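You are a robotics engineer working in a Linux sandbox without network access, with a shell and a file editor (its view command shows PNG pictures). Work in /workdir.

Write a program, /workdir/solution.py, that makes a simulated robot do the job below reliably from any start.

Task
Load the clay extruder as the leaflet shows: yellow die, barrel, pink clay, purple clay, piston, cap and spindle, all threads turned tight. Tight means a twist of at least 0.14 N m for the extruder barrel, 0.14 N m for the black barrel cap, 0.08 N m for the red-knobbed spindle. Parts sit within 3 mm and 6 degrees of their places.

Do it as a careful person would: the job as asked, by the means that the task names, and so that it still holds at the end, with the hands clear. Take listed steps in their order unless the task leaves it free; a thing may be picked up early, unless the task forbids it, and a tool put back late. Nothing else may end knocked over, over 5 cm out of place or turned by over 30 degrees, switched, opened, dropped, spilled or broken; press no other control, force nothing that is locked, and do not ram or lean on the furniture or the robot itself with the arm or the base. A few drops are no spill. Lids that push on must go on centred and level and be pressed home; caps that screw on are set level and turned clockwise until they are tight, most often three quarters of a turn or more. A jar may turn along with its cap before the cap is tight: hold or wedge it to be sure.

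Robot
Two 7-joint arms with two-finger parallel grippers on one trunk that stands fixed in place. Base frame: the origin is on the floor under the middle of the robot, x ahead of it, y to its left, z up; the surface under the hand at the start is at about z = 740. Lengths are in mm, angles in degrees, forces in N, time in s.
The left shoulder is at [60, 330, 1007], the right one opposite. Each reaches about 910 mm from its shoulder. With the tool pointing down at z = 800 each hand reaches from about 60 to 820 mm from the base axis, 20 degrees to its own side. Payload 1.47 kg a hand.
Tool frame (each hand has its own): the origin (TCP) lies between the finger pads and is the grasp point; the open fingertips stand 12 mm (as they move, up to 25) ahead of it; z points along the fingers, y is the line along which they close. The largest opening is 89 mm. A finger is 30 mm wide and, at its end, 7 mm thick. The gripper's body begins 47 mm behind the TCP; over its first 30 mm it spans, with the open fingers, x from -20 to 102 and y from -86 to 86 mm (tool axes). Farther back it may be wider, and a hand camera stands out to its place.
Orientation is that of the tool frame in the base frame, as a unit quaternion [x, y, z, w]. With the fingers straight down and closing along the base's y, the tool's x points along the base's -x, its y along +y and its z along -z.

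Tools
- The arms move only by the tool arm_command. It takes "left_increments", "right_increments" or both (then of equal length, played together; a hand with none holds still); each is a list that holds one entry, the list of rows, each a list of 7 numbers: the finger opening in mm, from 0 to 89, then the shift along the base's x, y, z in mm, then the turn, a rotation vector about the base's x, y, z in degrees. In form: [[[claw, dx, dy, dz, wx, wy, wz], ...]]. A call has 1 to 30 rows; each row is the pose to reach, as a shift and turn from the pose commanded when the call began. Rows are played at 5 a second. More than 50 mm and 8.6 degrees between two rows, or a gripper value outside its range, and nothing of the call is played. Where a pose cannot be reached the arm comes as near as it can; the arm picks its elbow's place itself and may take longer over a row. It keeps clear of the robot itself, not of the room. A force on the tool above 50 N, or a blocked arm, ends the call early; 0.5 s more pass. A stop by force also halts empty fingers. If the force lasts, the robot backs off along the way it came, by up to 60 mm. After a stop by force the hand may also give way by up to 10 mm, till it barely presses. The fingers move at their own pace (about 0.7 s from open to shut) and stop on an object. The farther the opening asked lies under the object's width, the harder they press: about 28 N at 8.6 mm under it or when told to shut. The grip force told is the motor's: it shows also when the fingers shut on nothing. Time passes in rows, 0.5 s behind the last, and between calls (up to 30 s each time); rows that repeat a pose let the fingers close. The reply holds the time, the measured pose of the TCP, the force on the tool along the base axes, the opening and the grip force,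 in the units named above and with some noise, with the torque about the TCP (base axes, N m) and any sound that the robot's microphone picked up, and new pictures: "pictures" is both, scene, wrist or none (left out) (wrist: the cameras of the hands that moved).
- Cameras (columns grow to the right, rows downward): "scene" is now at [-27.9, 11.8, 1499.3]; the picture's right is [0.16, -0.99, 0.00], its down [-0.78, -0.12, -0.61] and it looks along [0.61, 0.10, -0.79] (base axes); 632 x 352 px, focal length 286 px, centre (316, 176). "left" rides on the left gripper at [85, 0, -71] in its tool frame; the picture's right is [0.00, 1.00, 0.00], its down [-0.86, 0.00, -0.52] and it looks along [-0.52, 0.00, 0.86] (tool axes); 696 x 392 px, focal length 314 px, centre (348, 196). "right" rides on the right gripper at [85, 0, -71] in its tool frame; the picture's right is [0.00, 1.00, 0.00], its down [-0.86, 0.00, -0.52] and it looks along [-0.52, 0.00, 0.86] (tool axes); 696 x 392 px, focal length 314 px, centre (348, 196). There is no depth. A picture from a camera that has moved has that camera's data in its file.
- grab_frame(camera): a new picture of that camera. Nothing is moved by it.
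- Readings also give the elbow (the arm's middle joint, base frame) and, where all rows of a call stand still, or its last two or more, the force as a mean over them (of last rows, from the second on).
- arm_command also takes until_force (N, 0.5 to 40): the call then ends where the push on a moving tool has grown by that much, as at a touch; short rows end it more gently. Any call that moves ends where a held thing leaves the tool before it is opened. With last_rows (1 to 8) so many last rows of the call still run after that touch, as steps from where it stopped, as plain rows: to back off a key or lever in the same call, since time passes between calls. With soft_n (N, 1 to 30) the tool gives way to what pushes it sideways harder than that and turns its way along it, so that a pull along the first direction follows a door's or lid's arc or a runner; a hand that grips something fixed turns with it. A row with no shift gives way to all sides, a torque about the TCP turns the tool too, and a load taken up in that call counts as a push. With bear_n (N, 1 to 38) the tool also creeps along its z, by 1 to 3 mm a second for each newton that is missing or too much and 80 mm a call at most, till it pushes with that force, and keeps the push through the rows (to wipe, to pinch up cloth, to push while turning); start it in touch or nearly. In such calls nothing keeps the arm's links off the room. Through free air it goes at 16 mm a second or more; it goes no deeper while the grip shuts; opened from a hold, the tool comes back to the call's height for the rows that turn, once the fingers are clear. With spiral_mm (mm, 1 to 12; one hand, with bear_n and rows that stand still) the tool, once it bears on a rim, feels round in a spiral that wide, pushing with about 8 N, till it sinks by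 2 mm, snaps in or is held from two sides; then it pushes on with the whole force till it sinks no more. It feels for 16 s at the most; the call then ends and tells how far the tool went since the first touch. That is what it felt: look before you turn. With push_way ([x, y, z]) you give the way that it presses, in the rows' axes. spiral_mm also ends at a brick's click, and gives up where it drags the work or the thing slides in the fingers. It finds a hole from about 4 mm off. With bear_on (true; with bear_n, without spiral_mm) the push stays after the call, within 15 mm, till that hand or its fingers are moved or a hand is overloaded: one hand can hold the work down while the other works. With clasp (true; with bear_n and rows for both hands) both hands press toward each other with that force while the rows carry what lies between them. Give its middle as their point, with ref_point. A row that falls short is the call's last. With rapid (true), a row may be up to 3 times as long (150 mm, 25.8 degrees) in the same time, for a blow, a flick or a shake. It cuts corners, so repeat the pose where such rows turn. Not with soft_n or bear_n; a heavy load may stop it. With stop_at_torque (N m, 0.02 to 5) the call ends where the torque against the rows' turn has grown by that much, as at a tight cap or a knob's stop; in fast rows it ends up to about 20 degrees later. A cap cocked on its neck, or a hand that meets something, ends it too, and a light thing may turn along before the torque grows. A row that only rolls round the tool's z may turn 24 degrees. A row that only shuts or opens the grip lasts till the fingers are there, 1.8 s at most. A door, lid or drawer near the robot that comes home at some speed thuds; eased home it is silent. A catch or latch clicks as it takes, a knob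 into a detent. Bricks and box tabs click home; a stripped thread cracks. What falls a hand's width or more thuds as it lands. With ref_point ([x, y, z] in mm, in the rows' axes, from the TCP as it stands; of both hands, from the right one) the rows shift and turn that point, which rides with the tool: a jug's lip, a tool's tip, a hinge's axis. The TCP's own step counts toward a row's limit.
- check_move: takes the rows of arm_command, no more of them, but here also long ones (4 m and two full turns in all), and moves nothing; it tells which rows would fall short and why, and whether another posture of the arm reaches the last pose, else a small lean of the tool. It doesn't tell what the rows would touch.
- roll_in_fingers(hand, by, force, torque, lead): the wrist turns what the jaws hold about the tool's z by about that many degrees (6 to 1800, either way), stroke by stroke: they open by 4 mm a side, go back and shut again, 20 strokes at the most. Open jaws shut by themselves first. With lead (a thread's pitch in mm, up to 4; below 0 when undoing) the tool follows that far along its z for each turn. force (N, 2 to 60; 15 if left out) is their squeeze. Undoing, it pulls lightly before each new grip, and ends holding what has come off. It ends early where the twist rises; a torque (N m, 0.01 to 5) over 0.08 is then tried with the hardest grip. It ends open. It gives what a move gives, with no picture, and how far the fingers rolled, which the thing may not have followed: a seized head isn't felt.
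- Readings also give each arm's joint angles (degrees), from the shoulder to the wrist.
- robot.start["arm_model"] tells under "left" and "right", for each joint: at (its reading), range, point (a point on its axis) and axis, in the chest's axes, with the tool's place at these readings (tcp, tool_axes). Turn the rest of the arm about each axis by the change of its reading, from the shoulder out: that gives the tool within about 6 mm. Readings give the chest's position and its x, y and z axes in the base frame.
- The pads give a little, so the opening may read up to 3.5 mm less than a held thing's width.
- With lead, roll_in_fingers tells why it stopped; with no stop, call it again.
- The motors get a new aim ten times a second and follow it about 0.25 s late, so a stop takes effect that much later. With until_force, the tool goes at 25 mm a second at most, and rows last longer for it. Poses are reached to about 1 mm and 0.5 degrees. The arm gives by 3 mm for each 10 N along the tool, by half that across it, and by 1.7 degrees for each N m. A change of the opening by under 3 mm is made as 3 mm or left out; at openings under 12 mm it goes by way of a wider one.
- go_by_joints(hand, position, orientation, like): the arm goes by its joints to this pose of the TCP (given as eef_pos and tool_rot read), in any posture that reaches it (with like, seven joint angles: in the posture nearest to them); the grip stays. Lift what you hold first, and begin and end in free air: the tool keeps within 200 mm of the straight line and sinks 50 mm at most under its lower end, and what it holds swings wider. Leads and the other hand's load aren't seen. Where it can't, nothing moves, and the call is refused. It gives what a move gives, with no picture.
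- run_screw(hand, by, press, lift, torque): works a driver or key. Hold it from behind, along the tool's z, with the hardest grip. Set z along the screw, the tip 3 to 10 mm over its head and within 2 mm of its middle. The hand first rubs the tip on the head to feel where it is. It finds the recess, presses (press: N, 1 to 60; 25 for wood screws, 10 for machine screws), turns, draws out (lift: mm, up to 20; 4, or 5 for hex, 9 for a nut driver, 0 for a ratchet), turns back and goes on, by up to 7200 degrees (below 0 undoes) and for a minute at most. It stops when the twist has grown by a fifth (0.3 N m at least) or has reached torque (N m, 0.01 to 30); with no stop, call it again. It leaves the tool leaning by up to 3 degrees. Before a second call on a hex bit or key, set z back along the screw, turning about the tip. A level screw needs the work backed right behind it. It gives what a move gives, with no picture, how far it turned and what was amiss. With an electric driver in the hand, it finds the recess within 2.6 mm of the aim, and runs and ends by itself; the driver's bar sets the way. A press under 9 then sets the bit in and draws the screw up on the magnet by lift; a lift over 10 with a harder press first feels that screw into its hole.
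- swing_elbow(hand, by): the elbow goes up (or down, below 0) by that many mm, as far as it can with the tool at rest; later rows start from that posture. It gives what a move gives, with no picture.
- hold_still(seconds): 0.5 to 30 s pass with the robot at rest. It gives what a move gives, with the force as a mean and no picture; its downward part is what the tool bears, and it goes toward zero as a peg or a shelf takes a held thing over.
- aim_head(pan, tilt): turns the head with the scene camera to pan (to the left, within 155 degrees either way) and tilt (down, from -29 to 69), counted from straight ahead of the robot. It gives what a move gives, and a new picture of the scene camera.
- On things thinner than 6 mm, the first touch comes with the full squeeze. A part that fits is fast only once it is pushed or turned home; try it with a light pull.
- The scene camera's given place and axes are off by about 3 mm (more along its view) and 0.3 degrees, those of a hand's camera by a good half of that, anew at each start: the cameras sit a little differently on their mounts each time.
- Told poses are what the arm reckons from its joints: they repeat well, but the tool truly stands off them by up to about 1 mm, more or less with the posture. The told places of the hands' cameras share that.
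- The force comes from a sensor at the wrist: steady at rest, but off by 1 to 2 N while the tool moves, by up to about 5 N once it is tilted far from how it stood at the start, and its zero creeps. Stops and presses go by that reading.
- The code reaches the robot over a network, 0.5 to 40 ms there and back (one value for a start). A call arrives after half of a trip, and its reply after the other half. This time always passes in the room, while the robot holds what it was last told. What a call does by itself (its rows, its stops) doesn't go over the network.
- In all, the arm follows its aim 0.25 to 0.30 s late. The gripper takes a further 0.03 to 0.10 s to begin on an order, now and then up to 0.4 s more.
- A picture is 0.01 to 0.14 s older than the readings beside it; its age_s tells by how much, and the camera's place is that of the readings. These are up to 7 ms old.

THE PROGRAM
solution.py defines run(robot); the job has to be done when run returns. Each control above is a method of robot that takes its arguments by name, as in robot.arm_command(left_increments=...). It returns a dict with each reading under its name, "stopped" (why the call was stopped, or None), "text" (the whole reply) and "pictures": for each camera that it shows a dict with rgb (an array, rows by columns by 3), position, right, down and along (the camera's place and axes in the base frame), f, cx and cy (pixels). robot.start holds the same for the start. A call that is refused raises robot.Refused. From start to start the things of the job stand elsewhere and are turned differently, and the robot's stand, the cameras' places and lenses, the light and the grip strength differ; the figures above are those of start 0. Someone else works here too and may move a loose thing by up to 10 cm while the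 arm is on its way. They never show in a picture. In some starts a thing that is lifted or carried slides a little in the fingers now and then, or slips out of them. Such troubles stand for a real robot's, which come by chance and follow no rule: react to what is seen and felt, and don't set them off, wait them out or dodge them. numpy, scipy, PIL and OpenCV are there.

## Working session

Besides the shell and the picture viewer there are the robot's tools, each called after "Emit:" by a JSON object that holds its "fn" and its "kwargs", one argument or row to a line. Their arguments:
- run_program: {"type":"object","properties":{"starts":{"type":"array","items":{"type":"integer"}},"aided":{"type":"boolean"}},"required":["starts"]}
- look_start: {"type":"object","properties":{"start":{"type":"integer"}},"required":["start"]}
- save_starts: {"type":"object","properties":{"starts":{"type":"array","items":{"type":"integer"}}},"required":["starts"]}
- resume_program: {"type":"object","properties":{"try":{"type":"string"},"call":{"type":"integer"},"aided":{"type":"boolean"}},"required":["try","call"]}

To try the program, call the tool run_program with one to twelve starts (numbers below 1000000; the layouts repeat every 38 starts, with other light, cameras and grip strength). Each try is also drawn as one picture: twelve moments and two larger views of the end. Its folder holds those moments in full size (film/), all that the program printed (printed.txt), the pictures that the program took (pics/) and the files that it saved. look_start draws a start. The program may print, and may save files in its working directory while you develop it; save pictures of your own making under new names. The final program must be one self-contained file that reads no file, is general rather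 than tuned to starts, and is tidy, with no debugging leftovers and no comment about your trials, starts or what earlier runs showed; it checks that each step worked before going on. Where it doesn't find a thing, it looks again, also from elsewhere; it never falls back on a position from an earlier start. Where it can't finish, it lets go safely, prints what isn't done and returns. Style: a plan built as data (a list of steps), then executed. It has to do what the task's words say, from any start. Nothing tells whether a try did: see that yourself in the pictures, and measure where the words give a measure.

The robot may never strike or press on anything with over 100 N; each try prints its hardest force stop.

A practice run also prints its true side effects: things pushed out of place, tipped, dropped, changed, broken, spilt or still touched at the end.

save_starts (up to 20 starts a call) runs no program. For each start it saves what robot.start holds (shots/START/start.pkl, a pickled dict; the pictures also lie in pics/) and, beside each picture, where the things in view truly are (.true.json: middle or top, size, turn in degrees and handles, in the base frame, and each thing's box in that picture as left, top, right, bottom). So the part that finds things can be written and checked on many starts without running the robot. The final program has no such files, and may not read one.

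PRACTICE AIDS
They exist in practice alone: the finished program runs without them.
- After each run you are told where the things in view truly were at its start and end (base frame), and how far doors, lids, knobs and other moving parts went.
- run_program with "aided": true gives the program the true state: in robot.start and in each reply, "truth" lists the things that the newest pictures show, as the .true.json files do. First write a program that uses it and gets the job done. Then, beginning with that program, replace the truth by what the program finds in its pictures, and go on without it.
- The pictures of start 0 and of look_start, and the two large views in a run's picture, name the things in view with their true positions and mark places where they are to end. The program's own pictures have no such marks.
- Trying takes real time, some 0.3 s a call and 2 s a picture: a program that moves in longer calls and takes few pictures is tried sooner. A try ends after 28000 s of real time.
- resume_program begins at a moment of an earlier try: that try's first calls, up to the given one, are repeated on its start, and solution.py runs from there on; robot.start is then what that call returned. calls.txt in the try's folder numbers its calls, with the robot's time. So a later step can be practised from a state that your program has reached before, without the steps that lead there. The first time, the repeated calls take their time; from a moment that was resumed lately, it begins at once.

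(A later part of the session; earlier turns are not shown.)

```bash
cd /workdir && cat src/c_arm.py
```

```text
# ---------------------------------------------------------------------- arms

UPPER_ARM = np.array([52.5, 0, 293.0])
FOREARM = np.array([-77.5, 0, 342.5])
WRIST_TO_TCP = np.array([-76.0, 0, 246.8])
LINK_RADIUS = 58.0
BERTH = 20.0
STRAIGHT_ELBOW = 23.0
OPEN = 89.0
RELEASE = 10.0
STAND_OFF = 45.0
STILL = [np.zeros(6)] * 6
GUARDED = {"stride": 8, "until_force": 8}
FORCES = (4, 8, 12, 17, 22, 28, 34)

# Ways to leave a pose and to come to one: how far back along the tool, whether up to the height
# of the higher end, and how much higher.
DETOURS = [(0, True, 0), (0, True, 30), (0, True, 70), (70, True, 30), (0, True, 120), (70, False, 0),
           (0, False, 40), (140, False, 0), (70, False, 60), (0, True, 190)]


class Linkage:
    """The kinematics of one arm."""

    def __init__(self, start, name):
        model = start["arm_model"][name]
        self.shoulder = np.add(model["point"][0], start["chest position"])
        self.limits = np.array(model["range"], float)
        self.limits[3, 0] = STRAIGHT_ELBOW
        self.signs = np.where(np.arange(7) % 2, 1, np.sign(model["axis"][0][2]))
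        self.side = np.sign(self.shoulder[1])

    def outward(self, point):
        return bearing(np.asarray(point) - self.shoulder)

    def posture(self, pose, near=None):
        """The most comfortable joint angles for a pose and their cost; (None, inf) if out of reach."""
        def about(axis, radians):
            return Rotation.from_rotvec(np.outer(radians, axis))

        roll = np.radians(np.tile(np.arange(-168, 169, 4.0), 2))
        branch = np.repeat([1, -1], len(roll) // 2)
        hand = Rotation.from_matrix(pose.R) * about(Z, np.pi - roll)
        reach = pose.p - hand.apply(WRIST_TO_TCP) - self.shoulder
        a, b = np.linalg.norm(UPPER_ARM), np.linalg.norm(FOREARM)
        bend = ((reach ** 2).sum(1) - a * a - b * b) / (2 * a * b)
        elbow = np.radians(angle(UPPER_ARM, FOREARM)) + np.arccos(np.clip(bend, -1, 1))
        in_forearm = about(Y, -elbow).apply(UPPER_ARM) + FOREARM
        in_hand = hand.inv().apply(reach)
        cosine = in_forearm[:, 2] / np.hypot(in_hand[:, 0], in_hand[:, 2])
        nod = branch * np.arccos(np.clip(cosine, -1, 1)) - np.arctan2(in_hand[:, 0], in_hand[:, 2])
        across = about(Y, nod).apply(in_hand)
        twist = np.arctan2(0, in_forearm[:, 0]) - np.arctan2(across[:, 1], across[:, 0])
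        upper = hand * about(Y, -nod) * about(Z, -twist) * about(Y, -elbow)
        first, rest = upper.as_euler("ZYZ"), np.c_[elbow, twist, nod, roll]
        flipped = first * [1, -1, 1] + [np.pi, 0, np.pi]
        joints = np.degrees(np.r_[np.c_[first, rest], np.c_[flipped, rest]]) * self.signs
        joints = (joints + 180) % 360 - 180
        margin = np.minimum(joints - self.limits[:, 0], self.limits[:, 1] - joints).min(1)
        elbow_drop = np.tile(a - upper.apply(UPPER_ARM)[:, 2], 2)
        cost = (elbow_drop / 5 + 2 * np.maximum(0, 35 - margin) + 0.1 * abs(joints[:, [2, 4]]).sum(1)
                + np.maximum(0, 20 - abs(joints[:, 5])))
        if near is not None:
            cost = cost + abs(joints - near).sum(1)
        possible = (abs(bend) < 1) & (abs(cosine) < 1) & (reach[:, 2] + self.shoulder[2] > TABLE_HEIGHT + 90)
        cost[~np.tile(possible, 2) | (margin < 10) | (elbow_drop > a)] = np.inf
        best = cost.argmin()
        return (joints[best] if np.isfinite(cost[best]) else None), cost[best]

    def strain(self, first, *others):
        """The cost of holding a pose and of going on from it to the others, with no flip of the wrist."""
        joints, cost = self.posture(first)
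        for pose in others:
            then, more = self.posture(pose, joints) if np.isfinite(cost) else (None, np.inf)
            if then is None or abs(then - joints)[3:].max() > 80:
                return np.inf
            cost = max(cost, more - abs(then - joints).sum())
        return cost

    def chain(self, joints):
        """The elbow, the wrist and the tool's pose at these joint angles."""
        q = joints * self.signs
        upper = turn(Z, q[0]) @ turn(Y, q[1]) @ turn(Z, q[2])
        forearm = upper @ turn(Y, q[3])
        hand = forearm @ turn(Z, q[4]) @ turn(Y, q[5])
        elbow = self.shoulder + upper @ UPPER_ARM
        wrist = elbow + forearm @ FOREARM
        return elbow, wrist, Pose(wrist + hand @ WRIST_TO_TCP, hand @ turn(Z, q[6] - 180))

    def stages(self, first, last, fineness=1):
        """Poses and joint angles on the way between two postures, with the tool on a straight line."""
        here, there, change = self.chain(first)[2], self.chain(last)[2], last - first
        count = int(np.ceil(fineness * max(abs(change[:6]).max() / 40, abs(change[6]) / 120, 0.1)))
        for share in np.arange(1, count) / count:
            like = first + share * change
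            pose = self.chain(like)[2]
            straight = Pose(here.p + share * (there.p - here.p), pose.R)
            joints = self.posture(straight, near=like)[0]
            yield (straight, joints) if joints is not None and abs(joints - like).max() < 40 else (pose, like)
        yield there, last

    def raised(self, pose, height):
        """The pose at that height, drawn in toward the shoulder as far as the reach demands."""
        inward = unit((self.shoulder - pose.p) * [1, 1, 0])
        bearable = min(self.strain(pose) + 25, 200)
        for draw in range(0, 240, 30):
            high = Pose([*pose.p[:2], max(height, pose.p[2])], pose.R).shifted(draw * inward)
            if self.strain(high) < bearable:
                return high
        return pose


class Arm(Linkage):
    """One arm with its gripper and camera. While it holds a part, hold is that part's pose in the tool."""

    def __init__(self, cell, name):
        super().__init__(cell.robot.start, name)
        self.cell, self.name = cell, name
        self.opening, self.aim = OPEN, self.pose
        self.part = self.hold = self.cast = None
        self.idle_force = self.idle_twist = 0.0
        told = cell.robot.start["pictures"][name]
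        axes = np.c_[told["right"], told["down"], told["along"]]
        self.mount = self.told_mount = self.pose.inv() @ Pose(told["position"], Rotation.from_matrix(axes).as_matrix())
        self.backdrops = [told["rgb"]] * (self.width > OPEN - 1)
        self.home = Pose(self.shoulder * [1, 1, 0] + [320, 90 * self.side, 1030], tool_axes(0))

    def read(self, what):
        return np.array(self.cell.reading[f"{self.name}_{what}"], float)

    @property
    def pose(self):
        return Pose(self.read("eef_pos"), Rotation.from_quat(self.read("tool_rot")).as_matrix())

    @property
    def width(self):
        return float(self.read("gripper_width"))

    @property
    def other(self):
        return next(arm for arm in self.cell.arms if arm is not self)

    def gripping(self):
        return self.read("grip_force") > 5 and self.width > 2.5

    def hand(self, berth=0.0):
        return Thing("hand", finger_boxes(self.width) + PALM, pose=self.pose, berth=berth)

    def links(self, berth):
        elbow, wrist, _ = self.chain(self.read("joint angles"))
        return [Thing("link", [Drum("", LINK_RADIUS, -40, np.linalg.norm(b - a) + 50)],
                      pose=Pose(a, upright_frame(b - a)), berth=berth)
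                for a, b in ((self.shoulder, elbow), (elbow, wrist))]

    def room(self, tool, things, joints=None):
        """The least gap between the things and the hand, what it holds and, given joints, the forearm."""
        points = hand_points(round(self.width))
        if self.part:
            points = np.r_[points, self.hold @ self.part.corners[::3]]
        gap = clearance(tool @ points, things).min()
        return gap if joints is None else min(gap, self.forearm_room(joints, things))

    def forearm_room(self, joints, things):
        elbow, wrist, _ = self.chain(joints)
        return clearance(np.linspace(elbow, wrist, 9), things, 120.0).min() - LINK_RADIUS

    def surroundings(self, berth=BERTH):
        return [*self.cell.scene.things(self.part), self.other.hand(berth), *self.other.links(berth)]

    def call(self, control, aim=None, **arguments):
        """Run a control, and keep track of the pose that the arm has been told to hold."""
        reply = self.cell.call(control, **arguments)
        held = aim is not None and not reply["stopped"] and abs(aim.way_to(self.pose)).max() < 3
        self.aim = aim if held else self.pose
        if self.part and not self.gripping():
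            part, self.part = self.part, None
            raise Failed(f"the {part.name} slipped out of the fingers")
        return reply

    def play(self, steps, **options):
        rows = [[float(self.opening), *map(float, step)] for step in steps]
        yields = options.keys() & {"bear_n", "soft_n", "ref_point"}
        return self.call("arm_command", None if yields else self.aim.moved(steps[-1]),
                         **{f"{self.name}_increments": [rows]}, **options)

    def glide(self, way, stride=40.0, rest=0, **options):
        """A straight move by a shift and a rotation vector. Returns why it stopped early, if it did."""
        way = np.r_[way, np.zeros(6 - len(way))]
        count = max(np.linalg.norm(way[:3]) / stride, np.linalg.norm(way[3:]) / 8, 1)
        count = min(int(np.ceil(count)), 30 - rest)
        shares = np.r_[np.arange(1, count + 1) / count, np.ones(rest)]
        return self.play(np.outer(shares, way), **options)["stopped"]

    def move(self, pose, stride=40.0, **options):
        """A straight move through free air, which has to arrive."""
        stopped = self.glide(self.aim.way_to(pose), stride, **options)
        miss = self.pose.way_to(pose)
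        if stopped or np.linalg.norm(miss[:3]) > 6 or np.linalg.norm(miss[3:]) > 3:
            raise Failed(f"the {self.name} arm did not arrive ({stopped or 'out of reach'})")

    def approach(self, pose, stride=4.0, force=4.0):
        """A slow straight move that ends at a touch. Returns how far short of the pose it ended."""
        self.glide(self.aim.way_to(pose), stride, until_force=force)
        return np.linalg.norm(self.pose.p - pose.p)

    def grip(self, opening):
        self.opening = float(np.clip(opening, 0, OPEN))
        if abs(self.width - self.opening) > 1:
            self.glide([0, 0, 0], rest=4)

    def lift(self, by):
        """Raise the held part; one that is stuck is let go."""
        goal, part = self.aim.shifted(by * Z), self.part
        if self.approach(goal, force=8) > 4 and self.approach(goal, stride=2, force=6) > 4:
            self.release()
            raise Failed(f"the {part.name} is stuck")

    def release(self):
        """Open the fingers a little and draw them back."""
        if self.part:
            self.part.pose, self.part = self.pose @ self.hold, None
        self.grip(self.width + (RELEASE if self.read("grip_force") > 5 else 0))
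        self.approach(self.aim.shifted(-STAND_OFF * self.aim.z), stride=5, force=8)

    def set_down(self):
        """Lower the held part onto whatever is under it, and let go."""
        while self.part and self.approach(self.aim.shifted(-60 * Z), stride=5) < 3:
            pass
        self.release()

    def tare(self):
        """Note what the wrist's sensor reads while the tool hangs free."""
        self.play(STILL[:3])
        self.idle_force, self.idle_twist = self.read("wrist_force")[2], self.read("torque")[2]

    def bear(self, force, steps=STILL, **options):
        self.play(steps, bear_n=float(np.clip(force + self.idle_force, 1, 38)), push_way=[0, 0, -1], **options)

    def push(self, pose, most, **options):
        """Come down to a touch and press ever harder toward the pose. Returns how far short it ends."""
        self.approach(pose.shifted(-Z), stride=2, force=2.5)
        forces = [force for force in FORCES if force <= most]
        while forces and self.pose.p[2] - pose.p[2] > 0.8:
            self.bear(forces.pop(0), **options)
        short = self.pose.p[2] - pose.p[2]
        if self.read("wrist_force")[2] - self.idle_force > 6:
            self.bear(2)
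        return short

    def held_fast(self):
        """Tells whether the held part resists a light pull."""
        for _ in range(5):
            self.glide(Z, rest=2)
            if self.read("wrist_force")[2] < self.idle_force - 2.5:
                self.glide(-Z, rest=1)
                return True
        return False

    def tighten(self, torque, lead):
        """Screw the gripped part down. Tells whether it then resists a slow turn with that torque."""
        self.bear(4, np.outer(np.arange(1, 21), [0, 0, 0, 0, 0, -8]), stop_at_torque=torque / 2)
        for _ in range(3):
            reply = self.call("roll_in_fingers", hand=self.name, by=900, force=20, torque=torque, lead=lead)
            self.opening = self.width
            if reply["stopped"]:
                break
        self.tare()
        self.grip(0)
        for _ in range(30):
            self.glide([0, 0, 0, 0, 0, -2], rest=3)
            if self.read("torque")[2] - self.idle_twist >= torque:
                return True
        return False

    def route(self, goal, joints, rise=0, berth=BERTH):
        """The first way out, across and in to the goal that keeps well clear, else the clearest, if any."""
        things, now, routes = self.surroundings(berth), self.read("joint angles"), []
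        top, present = max(self.pose.p[2], goal.p[2]), self.room(self.pose, things)
        for back, level, extra in DETOURS:
            up, down = (self.raised(end.shifted(-back * end.z), (top if level else end.p[2]) + extra + rise)
                        for end in (self.pose, goal))
            first = now if np.linalg.norm(up.p - self.pose.p) < 3 else self.posture(up, now)[0]
            last = self.posture(down, joints)[0]
            if first is None or last is None:
                continue
            postures = [first, *[stage for _, stage in self.stages(first, last)]]
            across = min(self.room(self.chain(q)[2], things, q)
                         for a, b in itertools.pairwise(postures) for q in np.linspace(a, b, 9))
            out, into = (min(self.room(Pose(p, end.R), things) for p in np.linspace(end.p, via.p, 9)[1:])
                         for end, via in ((self.pose, up), (goal, down)))
            routes.append((min(across - 18, 4 * (out - min(present, 2)), 4 * (into - 2), 0), up, last))
            if routes[-1][0] == 0:
                break
        spare, *route = max(routes, key=lambda route: route[0], default=[-np.inf])
        return route if spare > -12 else None

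    def travel(self, goal, rise=0):
        """Go to the goal in its best posture; the other arm makes way unless it holds something."""
        if goal is not self.home and not self.other.part:
            self.other.park()
        joints = self.posture(goal)[0]
        if joints is None:
            raise Failed(f"the {self.name} arm does not reach there")
        roomy = self.route(goal, joints, rise)
        route = roomy or self.route(goal, joints, rise, BERTH / 4)
        if not route:
            raise Failed(f"the {self.name} arm has no clear way there")
        up, last = route
        if np.linalg.norm(up.p - self.pose.p) >= 3:
            self.move(up, **{} if roomy else GUARDED)
        try:
            for pose, like in self.stages(self.read("joint angles"), last, 1 + rise // 40):
                self.call("go_by_joints", pose, hand=self.name, position=pose.p.tolist(),
                          orientation=Rotation.from_matrix(pose.R).as_quat().tolist(), like=like.tolist())
        except Refusal:
            if rise > 60:
                raise
            return self.travel(goal, rise + 40)
        if abs(self.pose.way_to(goal)).max() > 2:
            self.move(goal, **GUARDED)

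    def park(self):
        if np.linalg.norm(self.pose.p - self.home.p) > 20:
            self.travel(self.home)

    def look(self):
        """A view from where the hand is. The first ones, over the table, also calibrate the camera."""
        picture = self.play([np.zeros(6)], pictures="wrist")["pictures"][self.name]
        if len(self.backdrops) < 3:
            self.backdrops.append(picture["rgb"])
            self.mount = calibrate({**picture, "rgb": np.max(self.backdrops, 0)}, self.told_mount, self.width)
        view = View(picture, self.pose, self.mount, self.width, self.cast)
        self.cast = view.cast
        return view

    def viewpoint(self, target, distance, camera_side, pitch, aside=0.0):
        """The tool pose that has the target in the clear upper part of the picture."""
        camera = Pose(R=tool_axes(camera_side, pitch)) @ self.mount
        return Pose(target - camera @ (unit([aside, -0.14, 1]) * distance), tool_axes(camera_side, pitch))

    def view_pair(self, points, pitches, screens):
        """Two views of the points, from the handiest pair of places where no screen hides them.

        Beside a hand that holds something, the arm comes from home and keeps to that way.
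        """
        (self if self.other.part else self.other).park()
        self.grip(OPEN)
        middle, things, options = points.mean(0), self.surroundings(), []
        for side, pitch, distance in itertools.product(range(-120, 121, 20), pitches, (205, 250, 310)):
            pair = [self.viewpoint(middle, distance, self.outward(middle) + side, pitch, aside)
                    for aside in (-0.42, 0.42)]
            pair.sort(key=self.strain)
            cost = self.strain(*pair) + distance / 2 + abs(pitch - pitches[0]) / 2 + abs(side) / 10
            if np.isfinite(cost):
                blind = np.mean([hidden(points, pose @ self.mount.p, screens) for pose in pair])
                options.append((cost + 300 * blind + self.cell.whim(), pair))
        for _, pair in cheapest(options):
            first = self.posture(pair[0])[0]
            second = self.posture(pair[1], first)[0]
            sweep = zip(np.linspace(pair[0].p, pair[1].p, 6), np.linspace(first, second, 6))
            if (abs(second - first).max() < 70 and all(self.room(Pose(p, pair[0].R), things, q) > 22 for p, q in sweep)
                    and self.route(pair[0], first, berth=1.7 * BERTH)):
                self.travel(pair[0])
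                views = [self.look()]
                self.glide(self.aim.way_to(pair[1]))
                views.append(self.look())
                if self.other.part:
                    self.move(pair[0])
                return views
        raise Failed(f"the {self.name} hand has no place to look from")
```

```bash
cd /workdir && cat src/d_plan.py src/e_job.py
```

```text
# ------------------------------------------------------------ choosing grasps

AWKWARD = 300.0


class Goal(NamedTuple):
    """Where a part may be put, turned any way about the vertical."""
    pose: Pose
    cost: float = 0.0
    swing: float = 0.0      # how far the tool must be able to turn clockwise there


class Grasp(NamedTuple):
    cost: float
    arm: Arm
    tool: Pose
    hold: Pose
    width: float
    opening: float
    direct: bool


@functools.cache
def holds(part):
    """Ways for a part to lie in the fingers, as (cost, width, pitch, its pose in the tool)."""
    found = []
    for piece in part.pieces[:2]:
        width = max(2 * piece.radius, 7.5)
        tip, length = fingertip(width), piece.high - piece.low
        line = np.linspace(piece.low + 0.5, piece.high - 0.5, 80)
        for pitch in range(-165, 181, 15):
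            R = tool_axes(0, pitch).T
            for depth, at in itertools.product((5.0, 7.5, 11.0) if pitch % 180 else (8.0,),
                                               np.arange(piece.low - 12, piece.high + 12, length / 12 if pitch % 180 else length / 20)):
                hold = Pose(Z * (tip - depth) - R[:, 2] * at, R)
                x, _, z = (hold @ np.outer(line, Z)).T
                on_pad = line[(abs(x) < 14) & (z < tip - 1) & (z > tip - 28)]
                if len(on_pad) and np.ptp(on_pad) > 3.4:
                    local = hold.inv() @ hand_points(round(width) + 2)
                    if min(solid.distance(local).min() for solid in part.solids) > 0.4:
                        cost = (max(0, 14 - np.ptp(on_pad)) ** 2 + 0.6 * max(0, abs(on_pad.mean()) - 10)
                                + 2 * (8 - min(depth, 8)))
                        found.append((cost, width, pitch, hold))
    return found


def crowding(tool, openings, things, offsets):
    """A cost for how near the hand comes to the things, at the tool's pose and shifted by the offsets."""
    points = tool @ np.vstack([hand_points(round(opening)) for opening in openings])
    path = (points + np.array(offsets)[:, None]).reshape(-1, 3)
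    gap = np.inf
    for batch in (np.r_[points[::23], path[::61]], points, path):
        if gap > -1:
            gap = min(gap, clearance(batch, things, 10.0).min())
    return np.interp(gap, [-1, 0.5, 1.5, 2.5, 5, 10], [600, 150, 34, 18, 6, 0], left=np.inf)


def attitudes(arm, hold, goals):
    """The handiest ways for the arm to bring a part so held to the goals, as (cost, goal, axes), best first."""
    found = []
    for goal in goals:
        ways = []
        for yaw in range(0, 360, 15):
            R = turn(Z, yaw) @ goal.pose.R
            tool = Pose(goal.pose.p, R) @ hold.inv()
            lean = angle(tool.z, -Z)
            if lean <= 100:
                ends = [tool.turned(turn(Z, -by), goal.pose.p) for by in {0, goal.swing}]
                trespass = 80 * max(0, tool.z[1] * arm.side)
                ways.append((arm.strain(tool.shifted(20 * Z), *ends) + 0.3 * lean + trespass + goal.cost, goal, R))
        found += cheapest(ways)[:6]
    return cheapest(found)


def placing(arm, hold, width, choices, things):
    """The cost of the best of these choices for putting a held part down and drawing back, and the tool's pose."""
    best = np.inf, None
    for cost, goal, R in choices:
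        if cost >= best[0]:
            break
        tool = Pose(goal.pose.p, R) @ hold.inv()
        end = tool.turned(turn(Z, -goal.swing), goal.pose.p)
        cost += crowding(end, (width, width + RELEASE), things, np.outer([-15, -30, -45], end.z))
        if goal.swing and np.isfinite(cost):
            cost += crowding(tool, (width,), things, [10 * Z]) / 2
        joints = arm.posture(tool)[0] if cost < best[0] else None
        if joints is not None and arm.forearm_room(joints, things) > 15:
            best = cost, tool
    return best


def resting_goals(scene, part):
    """Places to lay a part down: the clearest spots on the board's near half."""
    spots = scene.board.pose @ np.mgrid[-110:1:20, -220:221:20, 0:1].reshape(3, -1).T
    free = clearance(spots + 12 * Z, scene.things(part, scene.table, scene.board), 150.0)
    free = np.minimum(free, scene.board.bulk[0].distance(scene.board.pose.inv() @ spots))
    merit = 2 * np.minimum(free, part.size + 60) - 0.1 * np.linalg.norm(spots - scene.stand.pose.p, axis=1)
    goals = []
    for side in (1, -1):
        k = np.argmax(merit - 500 * (side * (spots[:, 1] - scene.stand.pose.p[1]) < 0))
        for rank, tilt in enumerate(part.rests[:2]):
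            for sign, drop in itertools.product({1, -1} if tilt else {1}, (0, 3, 6)):
                pose = part.resting(spots[k] + drop * Z, turn(Y, sign * tilt))
                goals.append(Goal(pose, merit.max() - merit[k] + 400 * rank + 12 * drop))
    return goals


def choose_grasp(cell, part, goals, direct, bound=np.inf):
    """The cheapest grasp, under a bound, from which either arm can put the part at one of the goals."""
    things = cell.scene.things(part)
    frame = Pose(part.pose.p, upright_frame(part.pose.z))
    ways, options = {}, []
    for cost, width, pitch, hold in holds(part):
        if pitch not in ways:
            ways[pitch] = approaches(cell, frame, hold, goals)
        for way_cost, arm, R, choices in ways[pitch]:
            options.append((cost + way_cost, arm, Pose(frame.p, R) @ hold.inv(), width, hold, choices))
    best, placings = None, {}
    for cost, arm, tool, width, hold, choices in cheapest(options):
        if cost >= bound:
            break
        if (tool.p + fingertip(width) * tool.z)[2] - 15 * abs(tool.x[2]) < TABLE_HEIGHT + 1:
            continue
        offsets = [*np.outer([-12, -28, -STAND_OFF], tool.z), 15 * Z, 35 * Z]
        for opening, total in ((width + 16, cost), (width + 7, cost + 12)):
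            if total + placings.get((arm, hold), 0) >= bound:
                break
            total += crowding(tool, (width, opening), things, offsets)
            if total < bound and np.isfinite(arm.strain(tool.shifted(offsets[2]), tool, tool.shifted(35 * Z))):
                if (arm, hold) not in placings:
                    placings[arm, hold] = placing(arm, hold, width, choices, things)[0] - choices[0][0]
                if total + placings[arm, hold] < bound:
                    bound = total + placings[arm, hold]
                    best = Grasp(bound, arm, tool, hold, width, opening, direct)
    return best


def approaches(cell, frame, hold, goals):
    """For one pitch of the tool to the part: who can come at it from which side, and at what cost."""
    found = []
    for arm in cell.arms:
        sides = []
        for roll in range(0, 360, 15):
            R = frame.R @ turn(Z, roll)
            tool = Pose(frame.p, R @ hold.R.T).nudged([0, 0, -15, 0, 0, 0])
            lean, skew = angle(tool.z, -Z), abs(90 - angle(tool.y, Z))
            if lean < 62 and skew < 35:
                sides.append((arm.strain(tool) + 0.3 * lean + skew + cell.whim(), R))
        choices = cheapest(sides) and attitudes(arm, hold, goals)
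        if choices:
            found += [(cost + choices[0][0], arm, R, choices) for cost, R in sides]
    return found

# ------------------------------------------------------------------- the plan

class Step(NamedTuple):
    """One part to load. Heights are those of its middle over the stand's boss."""
    part: str
    entry: float            # where it is let go
    seat: float             # where it ends
    finish: str = ""        # the method of Cell that takes it from the one to the other
    squeeze: float = OPEN   # how far under the part's width the fingers are told to close
    push: float = 0.0       # the most force to enter it with, if it is a push fit
    swing: float = 0.0      # the turn that starts its thread before it is let go
    lead: float = 0.0       # the pitch of its thread
    twist: float = 0.0      # what counts as tight
    either_way: bool = False


PLAN = [
    Step("yellow die", entry=3.2, seat=2),
    Step("barrel", entry=36, seat=30, finish="screw", lead=2, twist=0.14),
    Step("pink clay", entry=77, seat=19, squeeze=3.5, either_way=True),
    Step("purple clay", entry=77, seat=41, squeeze=3.5, either_way=True),
    Step("piston", entry=74, seat=60, finish="press", push=34, either_way=True),
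    Step("cap", entry=77, seat=71, finish="screw", lead=2, twist=0.14),
    Step("spindle", entry=113, seat=103, finish="screw", swing=40, lead=3, twist=0.08),
]

# Where each hand looks in a survey, as x and y to its own side; later rounds look from elsewhere.
SURVEYS = [[(660, 150), (500, 210)],
           [(690, 330), (640, 20), (450, 30), (470, 360)],
           [(560, 420), (720, 200), (560, 100), (420, 220)]]
ATTEMPTS = 12
TWIST_MARGIN = 1.4


# ------------------------------------------------------------------- the work

class Cell:
    """The robot at its work place."""

    def __init__(self, robot):
        self.robot, self.reading = robot, robot.start
        self.scene = Scene()
        self.arms = [Arm(self, "left"), Arm(self, "right")]
        self.random = np.random.default_rng(0)
        self.setbacks = 0

    def call(self, control, **arguments):
        try:
            self.reading = getattr(self.robot, control)(**arguments)
        except self.robot.Refused as refusal:
            raise Refusal(f"{control} was refused: {refusal}") from None
        return self.reading

    def whim(self):
        """A random cost that grows with each setback, so that a retry goes about it differently."""
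        return self.random.uniform(0, 15 * self.setbacks)

    def nearest_arm(self, point):
        return min(self.arms, key=lambda arm: np.linalg.norm(point - arm.shoulder))

    # Looking

    def survey(self, part):
        """Look over the work top, from more and more places, until the part is found."""
        scene = self.scene
        for margin, places in zip((150, 250, 400), SURVEYS):
            views = []
            for arm in self.arms:
                arm.grip(OPEN)
                for x, y in places:
                    arm.travel(arm.viewpoint(np.array([x, y * arm.side, TABLE_HEIGHT]), 400, 0, 31))
                    views.append(arm.look())
            if scene.find_fixtures(views):
                scene.update(views, part, margin)
                if part.pose:
                    return
        raise Failed(f"the {part.name} is nowhere to be seen")

    def locate(self, part):
        """Measure a loose part from close by."""
        for _ in range(3):
            if not part.pose:
                self.survey(part)
            expected, points = part.pose.p, part.pose @ part.corners[::11]
            views = self.nearest_arm(expected).view_pair(points, (24, 12, 42), self.scene.things(part))
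            self.scene.update(views, part)
            if part.pose and np.linalg.norm(part.pose.p - expected) < 40:
                return
        raise Failed(f"the {part.name} does not show from close by")

    def watch(self, arm):
        """The other hand measures a held part, and the extruder under it, from the side."""
        scene, part, hand = self.scene, arm.part, arm.hand()
        part.pose = arm.pose @ arm.hold
        skin = part.pose @ part.skin
        points = np.r_[skin[np.linspace(0, len(skin) - 1, 24, dtype=int)], scene.rim(20)]
        views = arm.other.view_pair(points, (85, 70, 55), [hand])
        scene.find_extruder(views, [hand, part])
        for view in views:
            view.screens = [hand, scene.stand]
        fits = []
        for sag, tip in ((0, 0), (6, 0), (12, 0), (0, -7), (0, 7), (4, -18), (4, 18)):
            guess = part.pose.turned(turn(arm.pose.y, tip), arm.pose @ (18 * Z)).shifted(-sag * Z)
            pose, quality = fit(part.pieces, guess, views, [3, 1, 3, 0.3, 0.5 + abs(tip) / 3, 0.3], axes=arm.pose.R)
            fits.append((pose, quality - 0.04 * bool(sag or tip)))
        pose, quality = best_fit(fits)
        if quality < 0.3:
            raise Failed(f"the {part.name} does not show in the fingers")
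        arm.hold = arm.pose.inv() @ pose

    def inspect(self, step):
        """Look at the extruder. Returns how high the part is over its seat, or None if it is not in."""
        scene, part = self.scene, self.scene.parts[step.part]
        part.pose = scene.on_axis(step.entry)
        arm = self.nearest_arm(part.pose.p)
        views = arm.view_pair(part.pose @ part.corners[::11], (66, 54, 78), [])
        scene.find_extruder(views, [part])
        sinks = step.seat < scene.top
        for view in views:
            view.screens = [scene.stand]
            view.hand |= view.cover(scene.rim(11)) & sinks
        guesses = [scene.on_axis(height) for height in {step.entry, step.seat}]
        guesses += [scene.on_axis(step.entry + 4).turned(turn(heading(way), 20)) for way in range(0, 360, 90)]
        fits = [rated_fit(part.pieces, guess, views, [4, 4, 4, 5, 5, 20]) for guess in guesses]
        pose, quality = best_fit((pose, quality - 0.005 * angle(pose.z, Z)) for pose, quality in fits)
        local = scene.stand.pose.inv() @ pose
        if quality > FOUND and (local @ part.corners)[:, 2].max() > scene.top + 3:
            part.pose = pose
            straight = np.hypot(*local.p[:2]) < 2.5 and angle(local.z, Z) < 6
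            return local.p[2] - step.seat if straight and step.seat - 2.5 < local.p[2] < step.entry + 2.8 else None
        part.pose = scene.on_axis(step.seat) if sinks and scene.bore_shows(part, views) else None
        return 0.0 if part.pose else None

    # Fetching

    def goals(self, step):
        upright = self.scene.on_axis(step.entry)
        poses = [upright, upright.turned(turn(X, 180))][:1 + step.either_way]
        return [Goal(pose, swing=step.swing) for pose in poses]

    def fetch(self, step, just_seen):
        """Get the part into a hand in such a way that it can be put in, if need be by laying it anew."""
        part = self.scene.parts[step.part]
        for again in range(4):
            if again or not just_seen:
                self.locate(part)
            grasp = choose_grasp(self, part, self.goals(step), True, AWKWARD)
            if not grasp:
                grasp = choose_grasp(self, part, resting_goals(self.scene, part), False)
                bound = grasp.cost + AWKWARD / 2 if grasp else np.inf
                grasp = choose_grasp(self, part, self.goals(step), True, bound) or grasp
            if not grasp:
                raise Failed(f"there is no way to grasp the {part.name}")
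            self.pick(part, grasp, step.squeeze)
            if grasp.direct:
                return grasp.arm
            self.lay_down(grasp.arm)
        raise Failed(f"the {part.name} does not come to lie handily")

    def pick(self, part, grasp, squeeze):
        arm, tool = grasp.arm, grasp.tool
        arm.grip(grasp.opening)
        arm.travel(tool.shifted(-STAND_OFF * tool.z))
        quality = rated_fit(part.pieces, part.pose, [arm.look()], [0.5, 0.5, 0, 0, 0, 0], reaches=(4, 3, 2))[1]
        if quality < 0.2 and self.setbacks % 3 < 2:
            raise Failed(f"the {part.name} is no longer where it was")
        if arm.approach(tool) > 3:
            raise Failed(f"the fingers met something on the way to the {part.name}")
        arm.grip(grasp.width - squeeze)
        if not arm.gripping() or not -3.5 < arm.width - grasp.width < 2.2:
            raise Failed(f"the fingers did not close on the {part.name}")
        arm.part, arm.hold = part, arm.pose.inv() @ tool @ grasp.hold
        arm.lift(35)

    def placement(self, arm, goals):
        """The tool's pose that puts what the hand holds at one of the goals."""
        tool = placing(arm, arm.hold, arm.width, attitudes(arm, arm.hold, goals), self.scene.things(arm.part))[1]
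        if not tool:
            raise Failed(f"the {arm.part.name} cannot be put there as it is held")
        return tool

    def lay_down(self, arm):
        """Put what the hand holds on a clear spot of the board."""
        tool = self.placement(arm, resting_goals(self.scene, arm.part))
        arm.travel(tool.shifted(25 * Z))
        arm.approach(tool.shifted(-Z))
        arm.release()

    # Putting in

    def insert(self, arm, step):
        """Bring the held part over the extruder, measure how it stands to it, and enter it."""
        scene, part = self.scene, arm.part
        rise = scene.top + 7 - part.corners[:, 2].min() - step.entry
        over = False
        for tries in range(8):
            if not over:
                arm.travel(self.placement(arm, self.goals(step)).shifted((rise + 3) * Z))
            self.watch(arm)
            held = arm.pose @ arm.hold
            upright = swing(held.z * np.sign(held.z[2]), Z)
            target = scene.on_axis(step.entry).p + 0.45 * np.sqrt(tries) * heading(137 * tries)
            tool = arm.pose.turned(upright, held.p).shifted(target - held.p)
            way = arm.pose.way_to(tool.shifted(rise * Z))
            over = np.linalg.norm(way[:3]) < 20 and np.linalg.norm(way[3:]) < 15
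            if not over:
                continue
            arm.move(tool.shifted(rise * Z), rest=1)
            if np.linalg.norm(way[:2]) < 6 and np.linalg.norm(way[3:]) < 5 and self.enter(arm, tool, step):
                arm.other.park()
                return arm.release()
            arm.lift(tool.p[2] + rise - arm.pose.p[2])
        raise Failed(f"the {part.name} does not go in")

    def enter(self, arm, tool, step):
        """Lower the part until the tool is at that pose. Tells whether it went in."""
        arm.tare()
        short = arm.push(tool, FORCES[0], soft_n=1)
        if 1 < short < 7 and step.push:
            short = arm.push(tool, step.push, soft_n=1)
        if short > 2.5:
            return False
        if not step.swing:
            return True
        arm.other.park()
        rows = np.outer(np.linspace(0.1, 1, 10), [0, 0, 0, 0, 0, -step.swing])
        arm.bear(3, rows, ref_point=(arm.pose.R @ arm.hold.p).tolist())
        if arm.held_fast():
            return True
        arm.glide(10 * Z)
        arm.move(tool.shifted(10 * Z))
        return False

    # Finishing

    def screw(self, step):
        """Turn the entered part from above until it is tight."""
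        scene, part = self.scene, self.scene.parts[step.part]
        piece = part.pieces[0]
        width = 2 * piece.radius
        tips = part.pose.p[2] + max(piece.low + 2.5, piece.high - 24)
        place = np.r_[part.pose.p[:2], tips + fingertip(width)]
        arm = self.nearest_arm(place)
        tool = Pose(place, tool_axes(arm.outward(place) + 90))
        arm.grip(width + 16)
        arm.travel(tool.shifted(STAND_OFF * Z))
        arm.tare()
        if arm.approach(tool) > 3:
            raise Failed(f"the fingers met something on the way to the {part.name}")
        arm.grip(0)
        if abs(arm.width - width + 2) > 4:
            raise Failed(f"the fingers did not close on the {part.name}")
        tight = arm.tighten(TWIST_MARGIN * step.twist, step.lead)
        arm.release()
        above_seat = self.inspect(step)
        if not tight or above_seat is None or above_seat > 3:
            raise Failed(f"the {part.name} is not screwed home")

    def press(self, step):
        """Push the entered part flush with the tips of the shut fingers, then home with their corner."""
        scene, part = self.scene, self.scene.parts[step.part]
        mouth, home = scene.on_axis(scene.top).p, scene.on_axis(step.seat + part.pieces[0].high).p
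        arm = self.nearest_arm(mouth)
        arm.grip(0)
        for goal, pitch, edge in ((mouth, 0, 0), (home, 42, -15)):
            axes = tool_axes(arm.outward(mouth), pitch)
            tool = Pose(goal - axes @ [edge, 0, fingertip(0)], axes)
            arm.travel(tool.shifted(25 * Z))
            arm.tare()
            short = arm.push(tool, step.push)
            arm.glide(30 * Z, stride=10)
            if short > 2:
                raise Failed(f"the {part.name} does not go home")

    # Running the plan

    def recover(self):
        """Leave both hands empty and clear of everything."""
        for arm in sorted(self.arms, key=lambda arm: bool(arm.part)):
            if arm.part:
                try:
                    arm.lift(20)
                    self.lay_down(arm)
                except Failed:
                    arm.set_down()
            elif arm.room(arm.pose, arm.surroundings()) < 12:
                arm.release()

    def load(self, step):
        """Carry out one step; after a setback, look how things stand and go on from there."""
        part, brought = self.scene.parts[step.part], False
        for self.setbacks in range(ATTEMPTS):
            try:
                self.recover()
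                brought = brought and (not part.pose or part.pose.p[2] > BOSS_HEIGHT - 10)
                if not brought or self.inspect(step) is None:
                    arm = self.fetch(step, just_seen=brought and part.pose)
                    brought = True
                    self.insert(arm, step)
                    if self.inspect(step) is None:
                        raise Failed(f"the {part.name} does not sit right")
                if step.finish:
                    getattr(self, step.finish)(step)
                return self.scene.mount(part, step.seat)
            except Failed as trouble:
                print(f"Setback: {trouble}.")
        raise Failed(f"the {part.name} could not be loaded")

    def withdraw(self):
        self.recover()
        for arm in self.arms:
            arm.park()


def run(robot):
    cell, left = Cell(robot), list(PLAN)
    try:
        while left:
            cell.load(left[0])
            print(f"Loaded: {left.pop(0).part}.")
    except Failed as trouble:
        print(f"Giving up: {trouble}. Not done: {', '.join(step.part for step in left)}.")
    try:
        cell.withdraw()
    except Failed as trouble:
        print(f"The arms are not parked: {trouble}.")
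```

```bash
cd /workdir && cat dev/dbg.py dev/qual.py dev/lib.py dev/f3.py lg dev/sub.py; ls runs | tail -30
```

```text
# ---- development wrapper
import pickle, time, os, sys
np.set_printoptions(precision=1, suppress=True, linewidth=200)
NAME={'yellow die':'yellow hair die','barrel':'extruder barrel','pink clay':'pink clay slug','purple clay':'purple clay slug','piston':'brass piston','cap':'black barrel cap','spindle':'red-knobbed spindle','green die':'green rope die','red die':'red ribbon die'}
G=dict(n=0,calls=0,T={},tag='survey',cell=None)
def log(*a):
    with open('log.txt','a') as f: print('[%d %.0fs cpu%.0f]'%(G['calls'],G['cell'].reading['time'],time.process_time()),*a,file=f)
def tr(name):
    t=G['T'].get(NAME.get(name,name)); return t and (t['centre'],t['tilt'])
def ps(p): return None if p is None else '%s t%.1f'%(p.p,angle(p.z,Z))
def wrap(cls,name,after=None,tag=False):
    f=getattr(cls,name) if cls else globals()[name]
    def g(*a,**k):
        old=G['tag']
        if tag: G['tag']=name
        try: r=f(*a,**k)
        except Failed as e:
            if tag: log('FAILED in',name,e)
            raise
        finally: G['tag']=old
        if after: after(r,*a,**k)
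        return r
    if cls: setattr(cls,name,g)
    else: globals()[name]=g
def on_call(r,c,control,**k):
    G['calls']+=1
    for t in r.get('truth') or []: G['T'][t['name']]=t
    if r.get('pictures'):
        h=next(iter(r['pictures'])); a=[a for a in c.arms if a.name==h][0]; G['pic']=r['pictures'][h]
    if control=='roll_in_fingers': log('   roll',[l for l in r['text'].split('\n') if l.startswith(('fingers','stopped','strokes'))])
    if 'bear_n' in k or G['tag'] in('held_fast','enter','press','push') or G['tag']=='tighten' and r[('left' if 'left_increments' in k else 'right')+'_grip_force']>5:
        h=k.get('hand') or ('left' if 'left_increments' in k else 'right')
        log('     ',G['tag'],k.get('bear_n',''),np.array(r[h+'_eef_pos']),'F',np.array(r[h+'_wrist_force']),'M',r[h+'_torque'],'w',r[h+'_gripper_width'],(r['stopped'] or '')[:25])
    elif r['stopped']: log('      stop',G['tag'],control,r['stopped'][:90])
    if 'other arm' in r['text'] or 'arm on' in r['text']: log('      CONTACT',r['stopped'])
    for l in r['text'].split('\n'):
        if any(w in l for w in('sound','thud','click','crack','short')): log('      TEXT',l[:200])
def on_look(v,a):
    S=a.cell.scene
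    pickle.dump(dict(pic=G['pic'],truth=list(G['T'].values()),pose=(a.pose.p,a.pose.R),width=a.width,hand=a.name,mount=(a.mount.p,a.mount.R),cast=a.cast,
        stand=S.stand.pose and (S.stand.pose.p,S.stand.pose.R),parts={n:p.pose and (p.pose.p,p.pose.R) for n,p in S.parts.items()},
        fixtures=[t.pose and (t.pose.p,t.pose.R) for t in (S.board,S.leaflet)],
        other=(a.other.pose.p,a.other.pose.R,a.other.width,a.other.part and (a.other.hold.p,a.other.hold.R)),call=G['calls']),open('snap_%03d_%s.pkl'%(G['n'],G['tag']),'wb')); G['n']+=1
_call=Cell.call
def _c(c,control,**k):
    try: return _call(c,control,**k)
    except Refusal as e:
        log('REFUSED',e,k,c.reading[k.get('hand','left')+'_joint angles'],c.reading[k.get('hand','left')+'_eef_pos']); raise
Cell.call=_c
wrap(Cell,'call',on_call); wrap(Arm,'look',on_look)
wrap(Cell,'survey',lambda r,c,p: log('survey',{n:(p.pose and '%.2f'%p.quality) for n,p in c.scene.parts.items()},'stand',ps(c.scene.stand.pose),'leaf',ps(c.scene.leaflet.pose)),True)
wrap(Cell,'locate',lambda r,c,p: log('locate',p.name,ps(p.pose),'q%.2f'%p.quality,'true',tr(p.name),'lost',[n for n,p in c.scene.parts.items() if not p.pose]),True)
def on_grasp(g,c,part,goals,direct,bound=0):
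    if not g: return log('grasp NONE',direct)
    h=g.tool.inv()@part.pose; log('grasp',direct,'%s c%.0f lean%.0f pit%.0f w%.0f o%.0f h%s'%(g.arm.name,g.cost,angle(g.tool.z,-Z),angle(h.z,-Z),g.width,g.opening-g.width,h.p))
wrap(None,'choose_grasp',on_grasp)
wrap(Cell,'pick',lambda r,c,p,g,s: log('picked',p.name,'w',g.arm.width,g.arm.read('grip_force'),'hold',g.arm.hold.p,g.arm.hold.z*57.3),True)
wrap(Cell,'watch',lambda r,c,a: log('watch',ps(a.pose@a.hold),'true',tr(a.part.name),'hold',a.hold.p,a.hold.z*57.3,'stand',c.scene.stand.pose.p,tr('extruder stand')),True)
wrap(Cell,'inspect',lambda r,c,s: log('inspect',r,ps(c.scene.parts[s.part].pose),'true',tr(s.part),'stand',c.scene.stand.pose.p),True)
wrap(Cell,'enter',lambda r,c,a,t,s: log('enter',r,a.pose.p-t.p),True)
for n in('lay_down','screw','press','recover','insert'): wrap(Cell,n,None,True)
wrap(Arm,'tighten',lambda r,*a: log('tighten',r),True); wrap(Arm,'held_fast',lambda r,*a: log('held_fast',r),True)
wrap(Arm,'travel',None); _tr=Arm.travel
def _travel(a,*g):
    old=G['tag']; G['tag']='travel'
    try: return _tr(a,*g)
    finally: G['tag']=old
Arm.travel=_travel
_bf=best_fit
def best_fit(fits):
    fits=list(fits); r=_bf(fits)
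    if sys._getframe(1).f_code.co_name in('watch','inspect'): log('   fits',' '.join('%.2f'%q for _,q in fits))
    return r
_rf=rated_fit
def rated_fit(pieces,pose,*a,**k):
    r=_rf(pieces,pose,*a,**k)
    if sys._getframe(1).f_code.co_name=='pick': log('   stand-off q%.2f'%r[1],r[0].p-pose.p)
    return r
def P(p): return p and (p.p,p.R)
_load=Cell.load
def _l(c,step):
    G['cell']=c; S=c.scene; k=[s.part for s in PLAN0].index(step.part)
    pickle.dump(dict(k=k,G={x:G[x] for x in('n','calls','T')},arms=[(P(a.mount),a.cast,a.opening) for a in c.arms],
        poses={t.name:P(t.pose) for t in (S.board,S.leaflet,S.stand,*S.parts.values())}),open('state_%d.pkl'%k,'wb'))
    log('==== STEP',k,step.part); _load(c,step)
    if step.part==globals().get('LAST'): raise Failed('dev stop')
Cell.load=_l; PLAN0=list(PLAN)
_init=Cell.__init__
def _i(c,robot):
    _init(c,robot); G['cell']=c
    if robot.start['time']>1:
        d=pickle.load(open(RESUME,'rb')); G.update(d['G']); S=c.scene
        for a,(m,cast,o) in zip(c.arms,d['arms']): a.mount=Pose(*m); a.cast=cast; a.opening=o; a.backdrops=[0]*3
        for t in (S.board,S.leaflet,S.stand,*S.parts.values()): t.pose=d['poses'].get(t.name) and Pose(*d['poses'][t.name])
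        for s in PLAN0[:d['k']]: S.mount(S.parts[s.part],s.seat)
        PLAN[:]=PLAN0[d['k']:]
Cell.__init__=_i
# dev only: note the best quality of each part in update()
_cand=Scene.candidates
def _cd(s,part,above):
    r=_cand(s,part,above); part.fits=r; return r
Scene.candidates=_cd
def _q(p):
    f=[q for pose,q in getattr(p,'fits',[]) if pose is p.pose]
    return f[0] if f else 0
Thing.quality=property(_q)
import pickle,glob,json,time
from PIL import Image, ImageDraw
for f in sorted(glob.glob('/workdir/src/*.py')): exec(compile(open(f).read(),f,'exec'))
exec(open('/workdir/dev/qual.py').read())
CAMERA_MOUNT = Pose([85, 0, -71], turn(Y, -31.13) @ turn(Z, 90))
np.set_printoptions(precision=2, suppress=True, linewidth=200)
PAL=np.array([[120,110,100],[200,220,255],[0,100,200],[255,230,0],[255,130,200],[150,60,255],[255,0,0],[0,200,0],[200,110,30],[0,0,0],[255,255,255],[40,60,40]],np.uint8)
def sheet(ims,out,cols):
    w=max(i.width for i in ims); h=max(i.height for i in ims)
    M=Image.new('RGB',(w*cols,h*((len(ims)+cols-1)//cols)))
    for k,i in enumerate(ims): M.paste(i,((k%cols)*w,(k//cols)*h))
    M.save(out)
def truth(st):
    return {t['name']:t for c in('left','right','scene') for t in json.load(open(f'/workdir/shots/{int(st)%38}/pics/000_{c}.true.json'))['things']}
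def load_run(r):
    V={}; mount={}; cast={}
    for f in sorted(glob.glob(r+'/snap*')):
        s=pickle.load(open(f,'rb')); h=s['hand']; tag=f.split('_')[-1][:-4]
        if h not in mount: mount[h]=Pose(*s['mount']) if s.get('cast') is not None else calibrate(s['pic'],CAMERA_MOUNT,88.8)
        v=View(s['pic'],Pose(*s['pose']),mount[h],s['width'],cast.get(h)); cast[h]=v.cast; v.s=s
        V.setdefault(tag,[]).append(v)
    return V
def draw(v,items,centre=None,half=60,sc=3,labels=False,text=''):
    c=v.project(np.array(centre if centre is not None else items[0][1].p)).round().astype(int)
    im=Image.fromarray(PAL[v.labels] if labels else v.rgb.astype('uint8')).crop((c[0]-half,c[1]-half,c[0]+half,c[1]+half)).resize((int(2*half*sc),)*2,Image.BICUBIC)
    d=ImageDraw.Draw(im)
    for pieces,pose in items:
        for pts,n,_ in v.outline(pieces,pose):
            for u in (v.project(pts)-c+half+.5)*sc: d.rectangle([u[0]-.5,u[1]-.5,u[0]+.4,u[1]+.4],fill=(0,255,0))
    d.text((2,2),text,fill=(255,255,0))
    return im
class FakeCell:
    def __init__(s,st=0):
        s.reading=pickle.load(open(f'/workdir/shots/{st}/start.pkl','rb')); s.robot=s; s.start=s.reading
def snap(f):
    s=pickle.load(open(f,'rb')); v=View(s['pic'],Pose(*s['pose']),Pose(*s['mount']),s['width'],s['cast']); v.s=s
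    S=Scene(); PP=lambda p: p and Pose(*p)
    S.stand.pose=PP(s['stand']); S.board.pose,S.leaflet.pose=map(PP,s['fixtures'])
    for st in PLAN:
        if st.part not in s['parts']: S.mount(S.parts[st.part],st.seat)
    for n,p in s['parts'].items(): S.parts[n].pose=PP(p)
    v.S=S; v.T={t['name']:t for t in s['truth']}
    return v
def snaps(run,*ns): return [snap(glob.glob(f'/workdir/runs/{run}/snap_{n:03d}*')[0]) for n in ns]
exec(open('/workdir/dev/f1.py').read().split("if __name__")[0])
import sys
for r in sys.argv[1:]:
    V=load_run(r); vs=V['survey'][:4]; T=truth(r.split('start')[1])
    for v in vs:
        for t in v.s['truth'] or []: T[t['name']]=t
    S=Scene(); t0=time.time(); ok=S.find_fixtures(vs)
    b=np.array(T['brown work board']['centre'])
    if not ok: print(r,'FIXTURES',S.board.pose,S.leaflet.pose,S.stand.pose); continue
    print(r[5:],(S.board.pose.p-b)[:2].round(),(S.stand.pose.p-b+[20,0,0])[:2].round(),end='|')
    S.update(vs,list(S.parts.values()))
    print(''.join(rep(p,T,3.5) for p in S.parts.values()),'%.0fs'%(time.time()-t0),flush=True)
#!/bin/bash
# ./lg run from to
grep -v '^\[[0-9]* [0-9]*s cpu[0-9]*\]       \(tighten\|enter\|held_fast\|press\)' /workdir/runs/$1/log.txt | sed -n "${2:-1},${3:-999}p" | cut -c1-${4:-200}
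def sub(p,*pairs):
    p='/workdir/src/'+p if '/' not in p else p
    s=open(p).read()
    for a,b in pairs:
        assert s.count(a)==1,(p,a,s.count(a))
        s=s.replace(a,b)
    open(p,'w').write(s)
027_start44
027_start45
027_start46
027_start47
027_start48
027_start49
028_start75
029_start75
030_start75
031_start75
032_start102
032_start76
032_start80
032_start81
032_start83
032_start86
032_start94
032_start95
033_start119
033_start121
033_start123
033_start124
033_start125
033_start128
033_start129
033_start131
033_start134
033_start138
033_start139
033_start147
```

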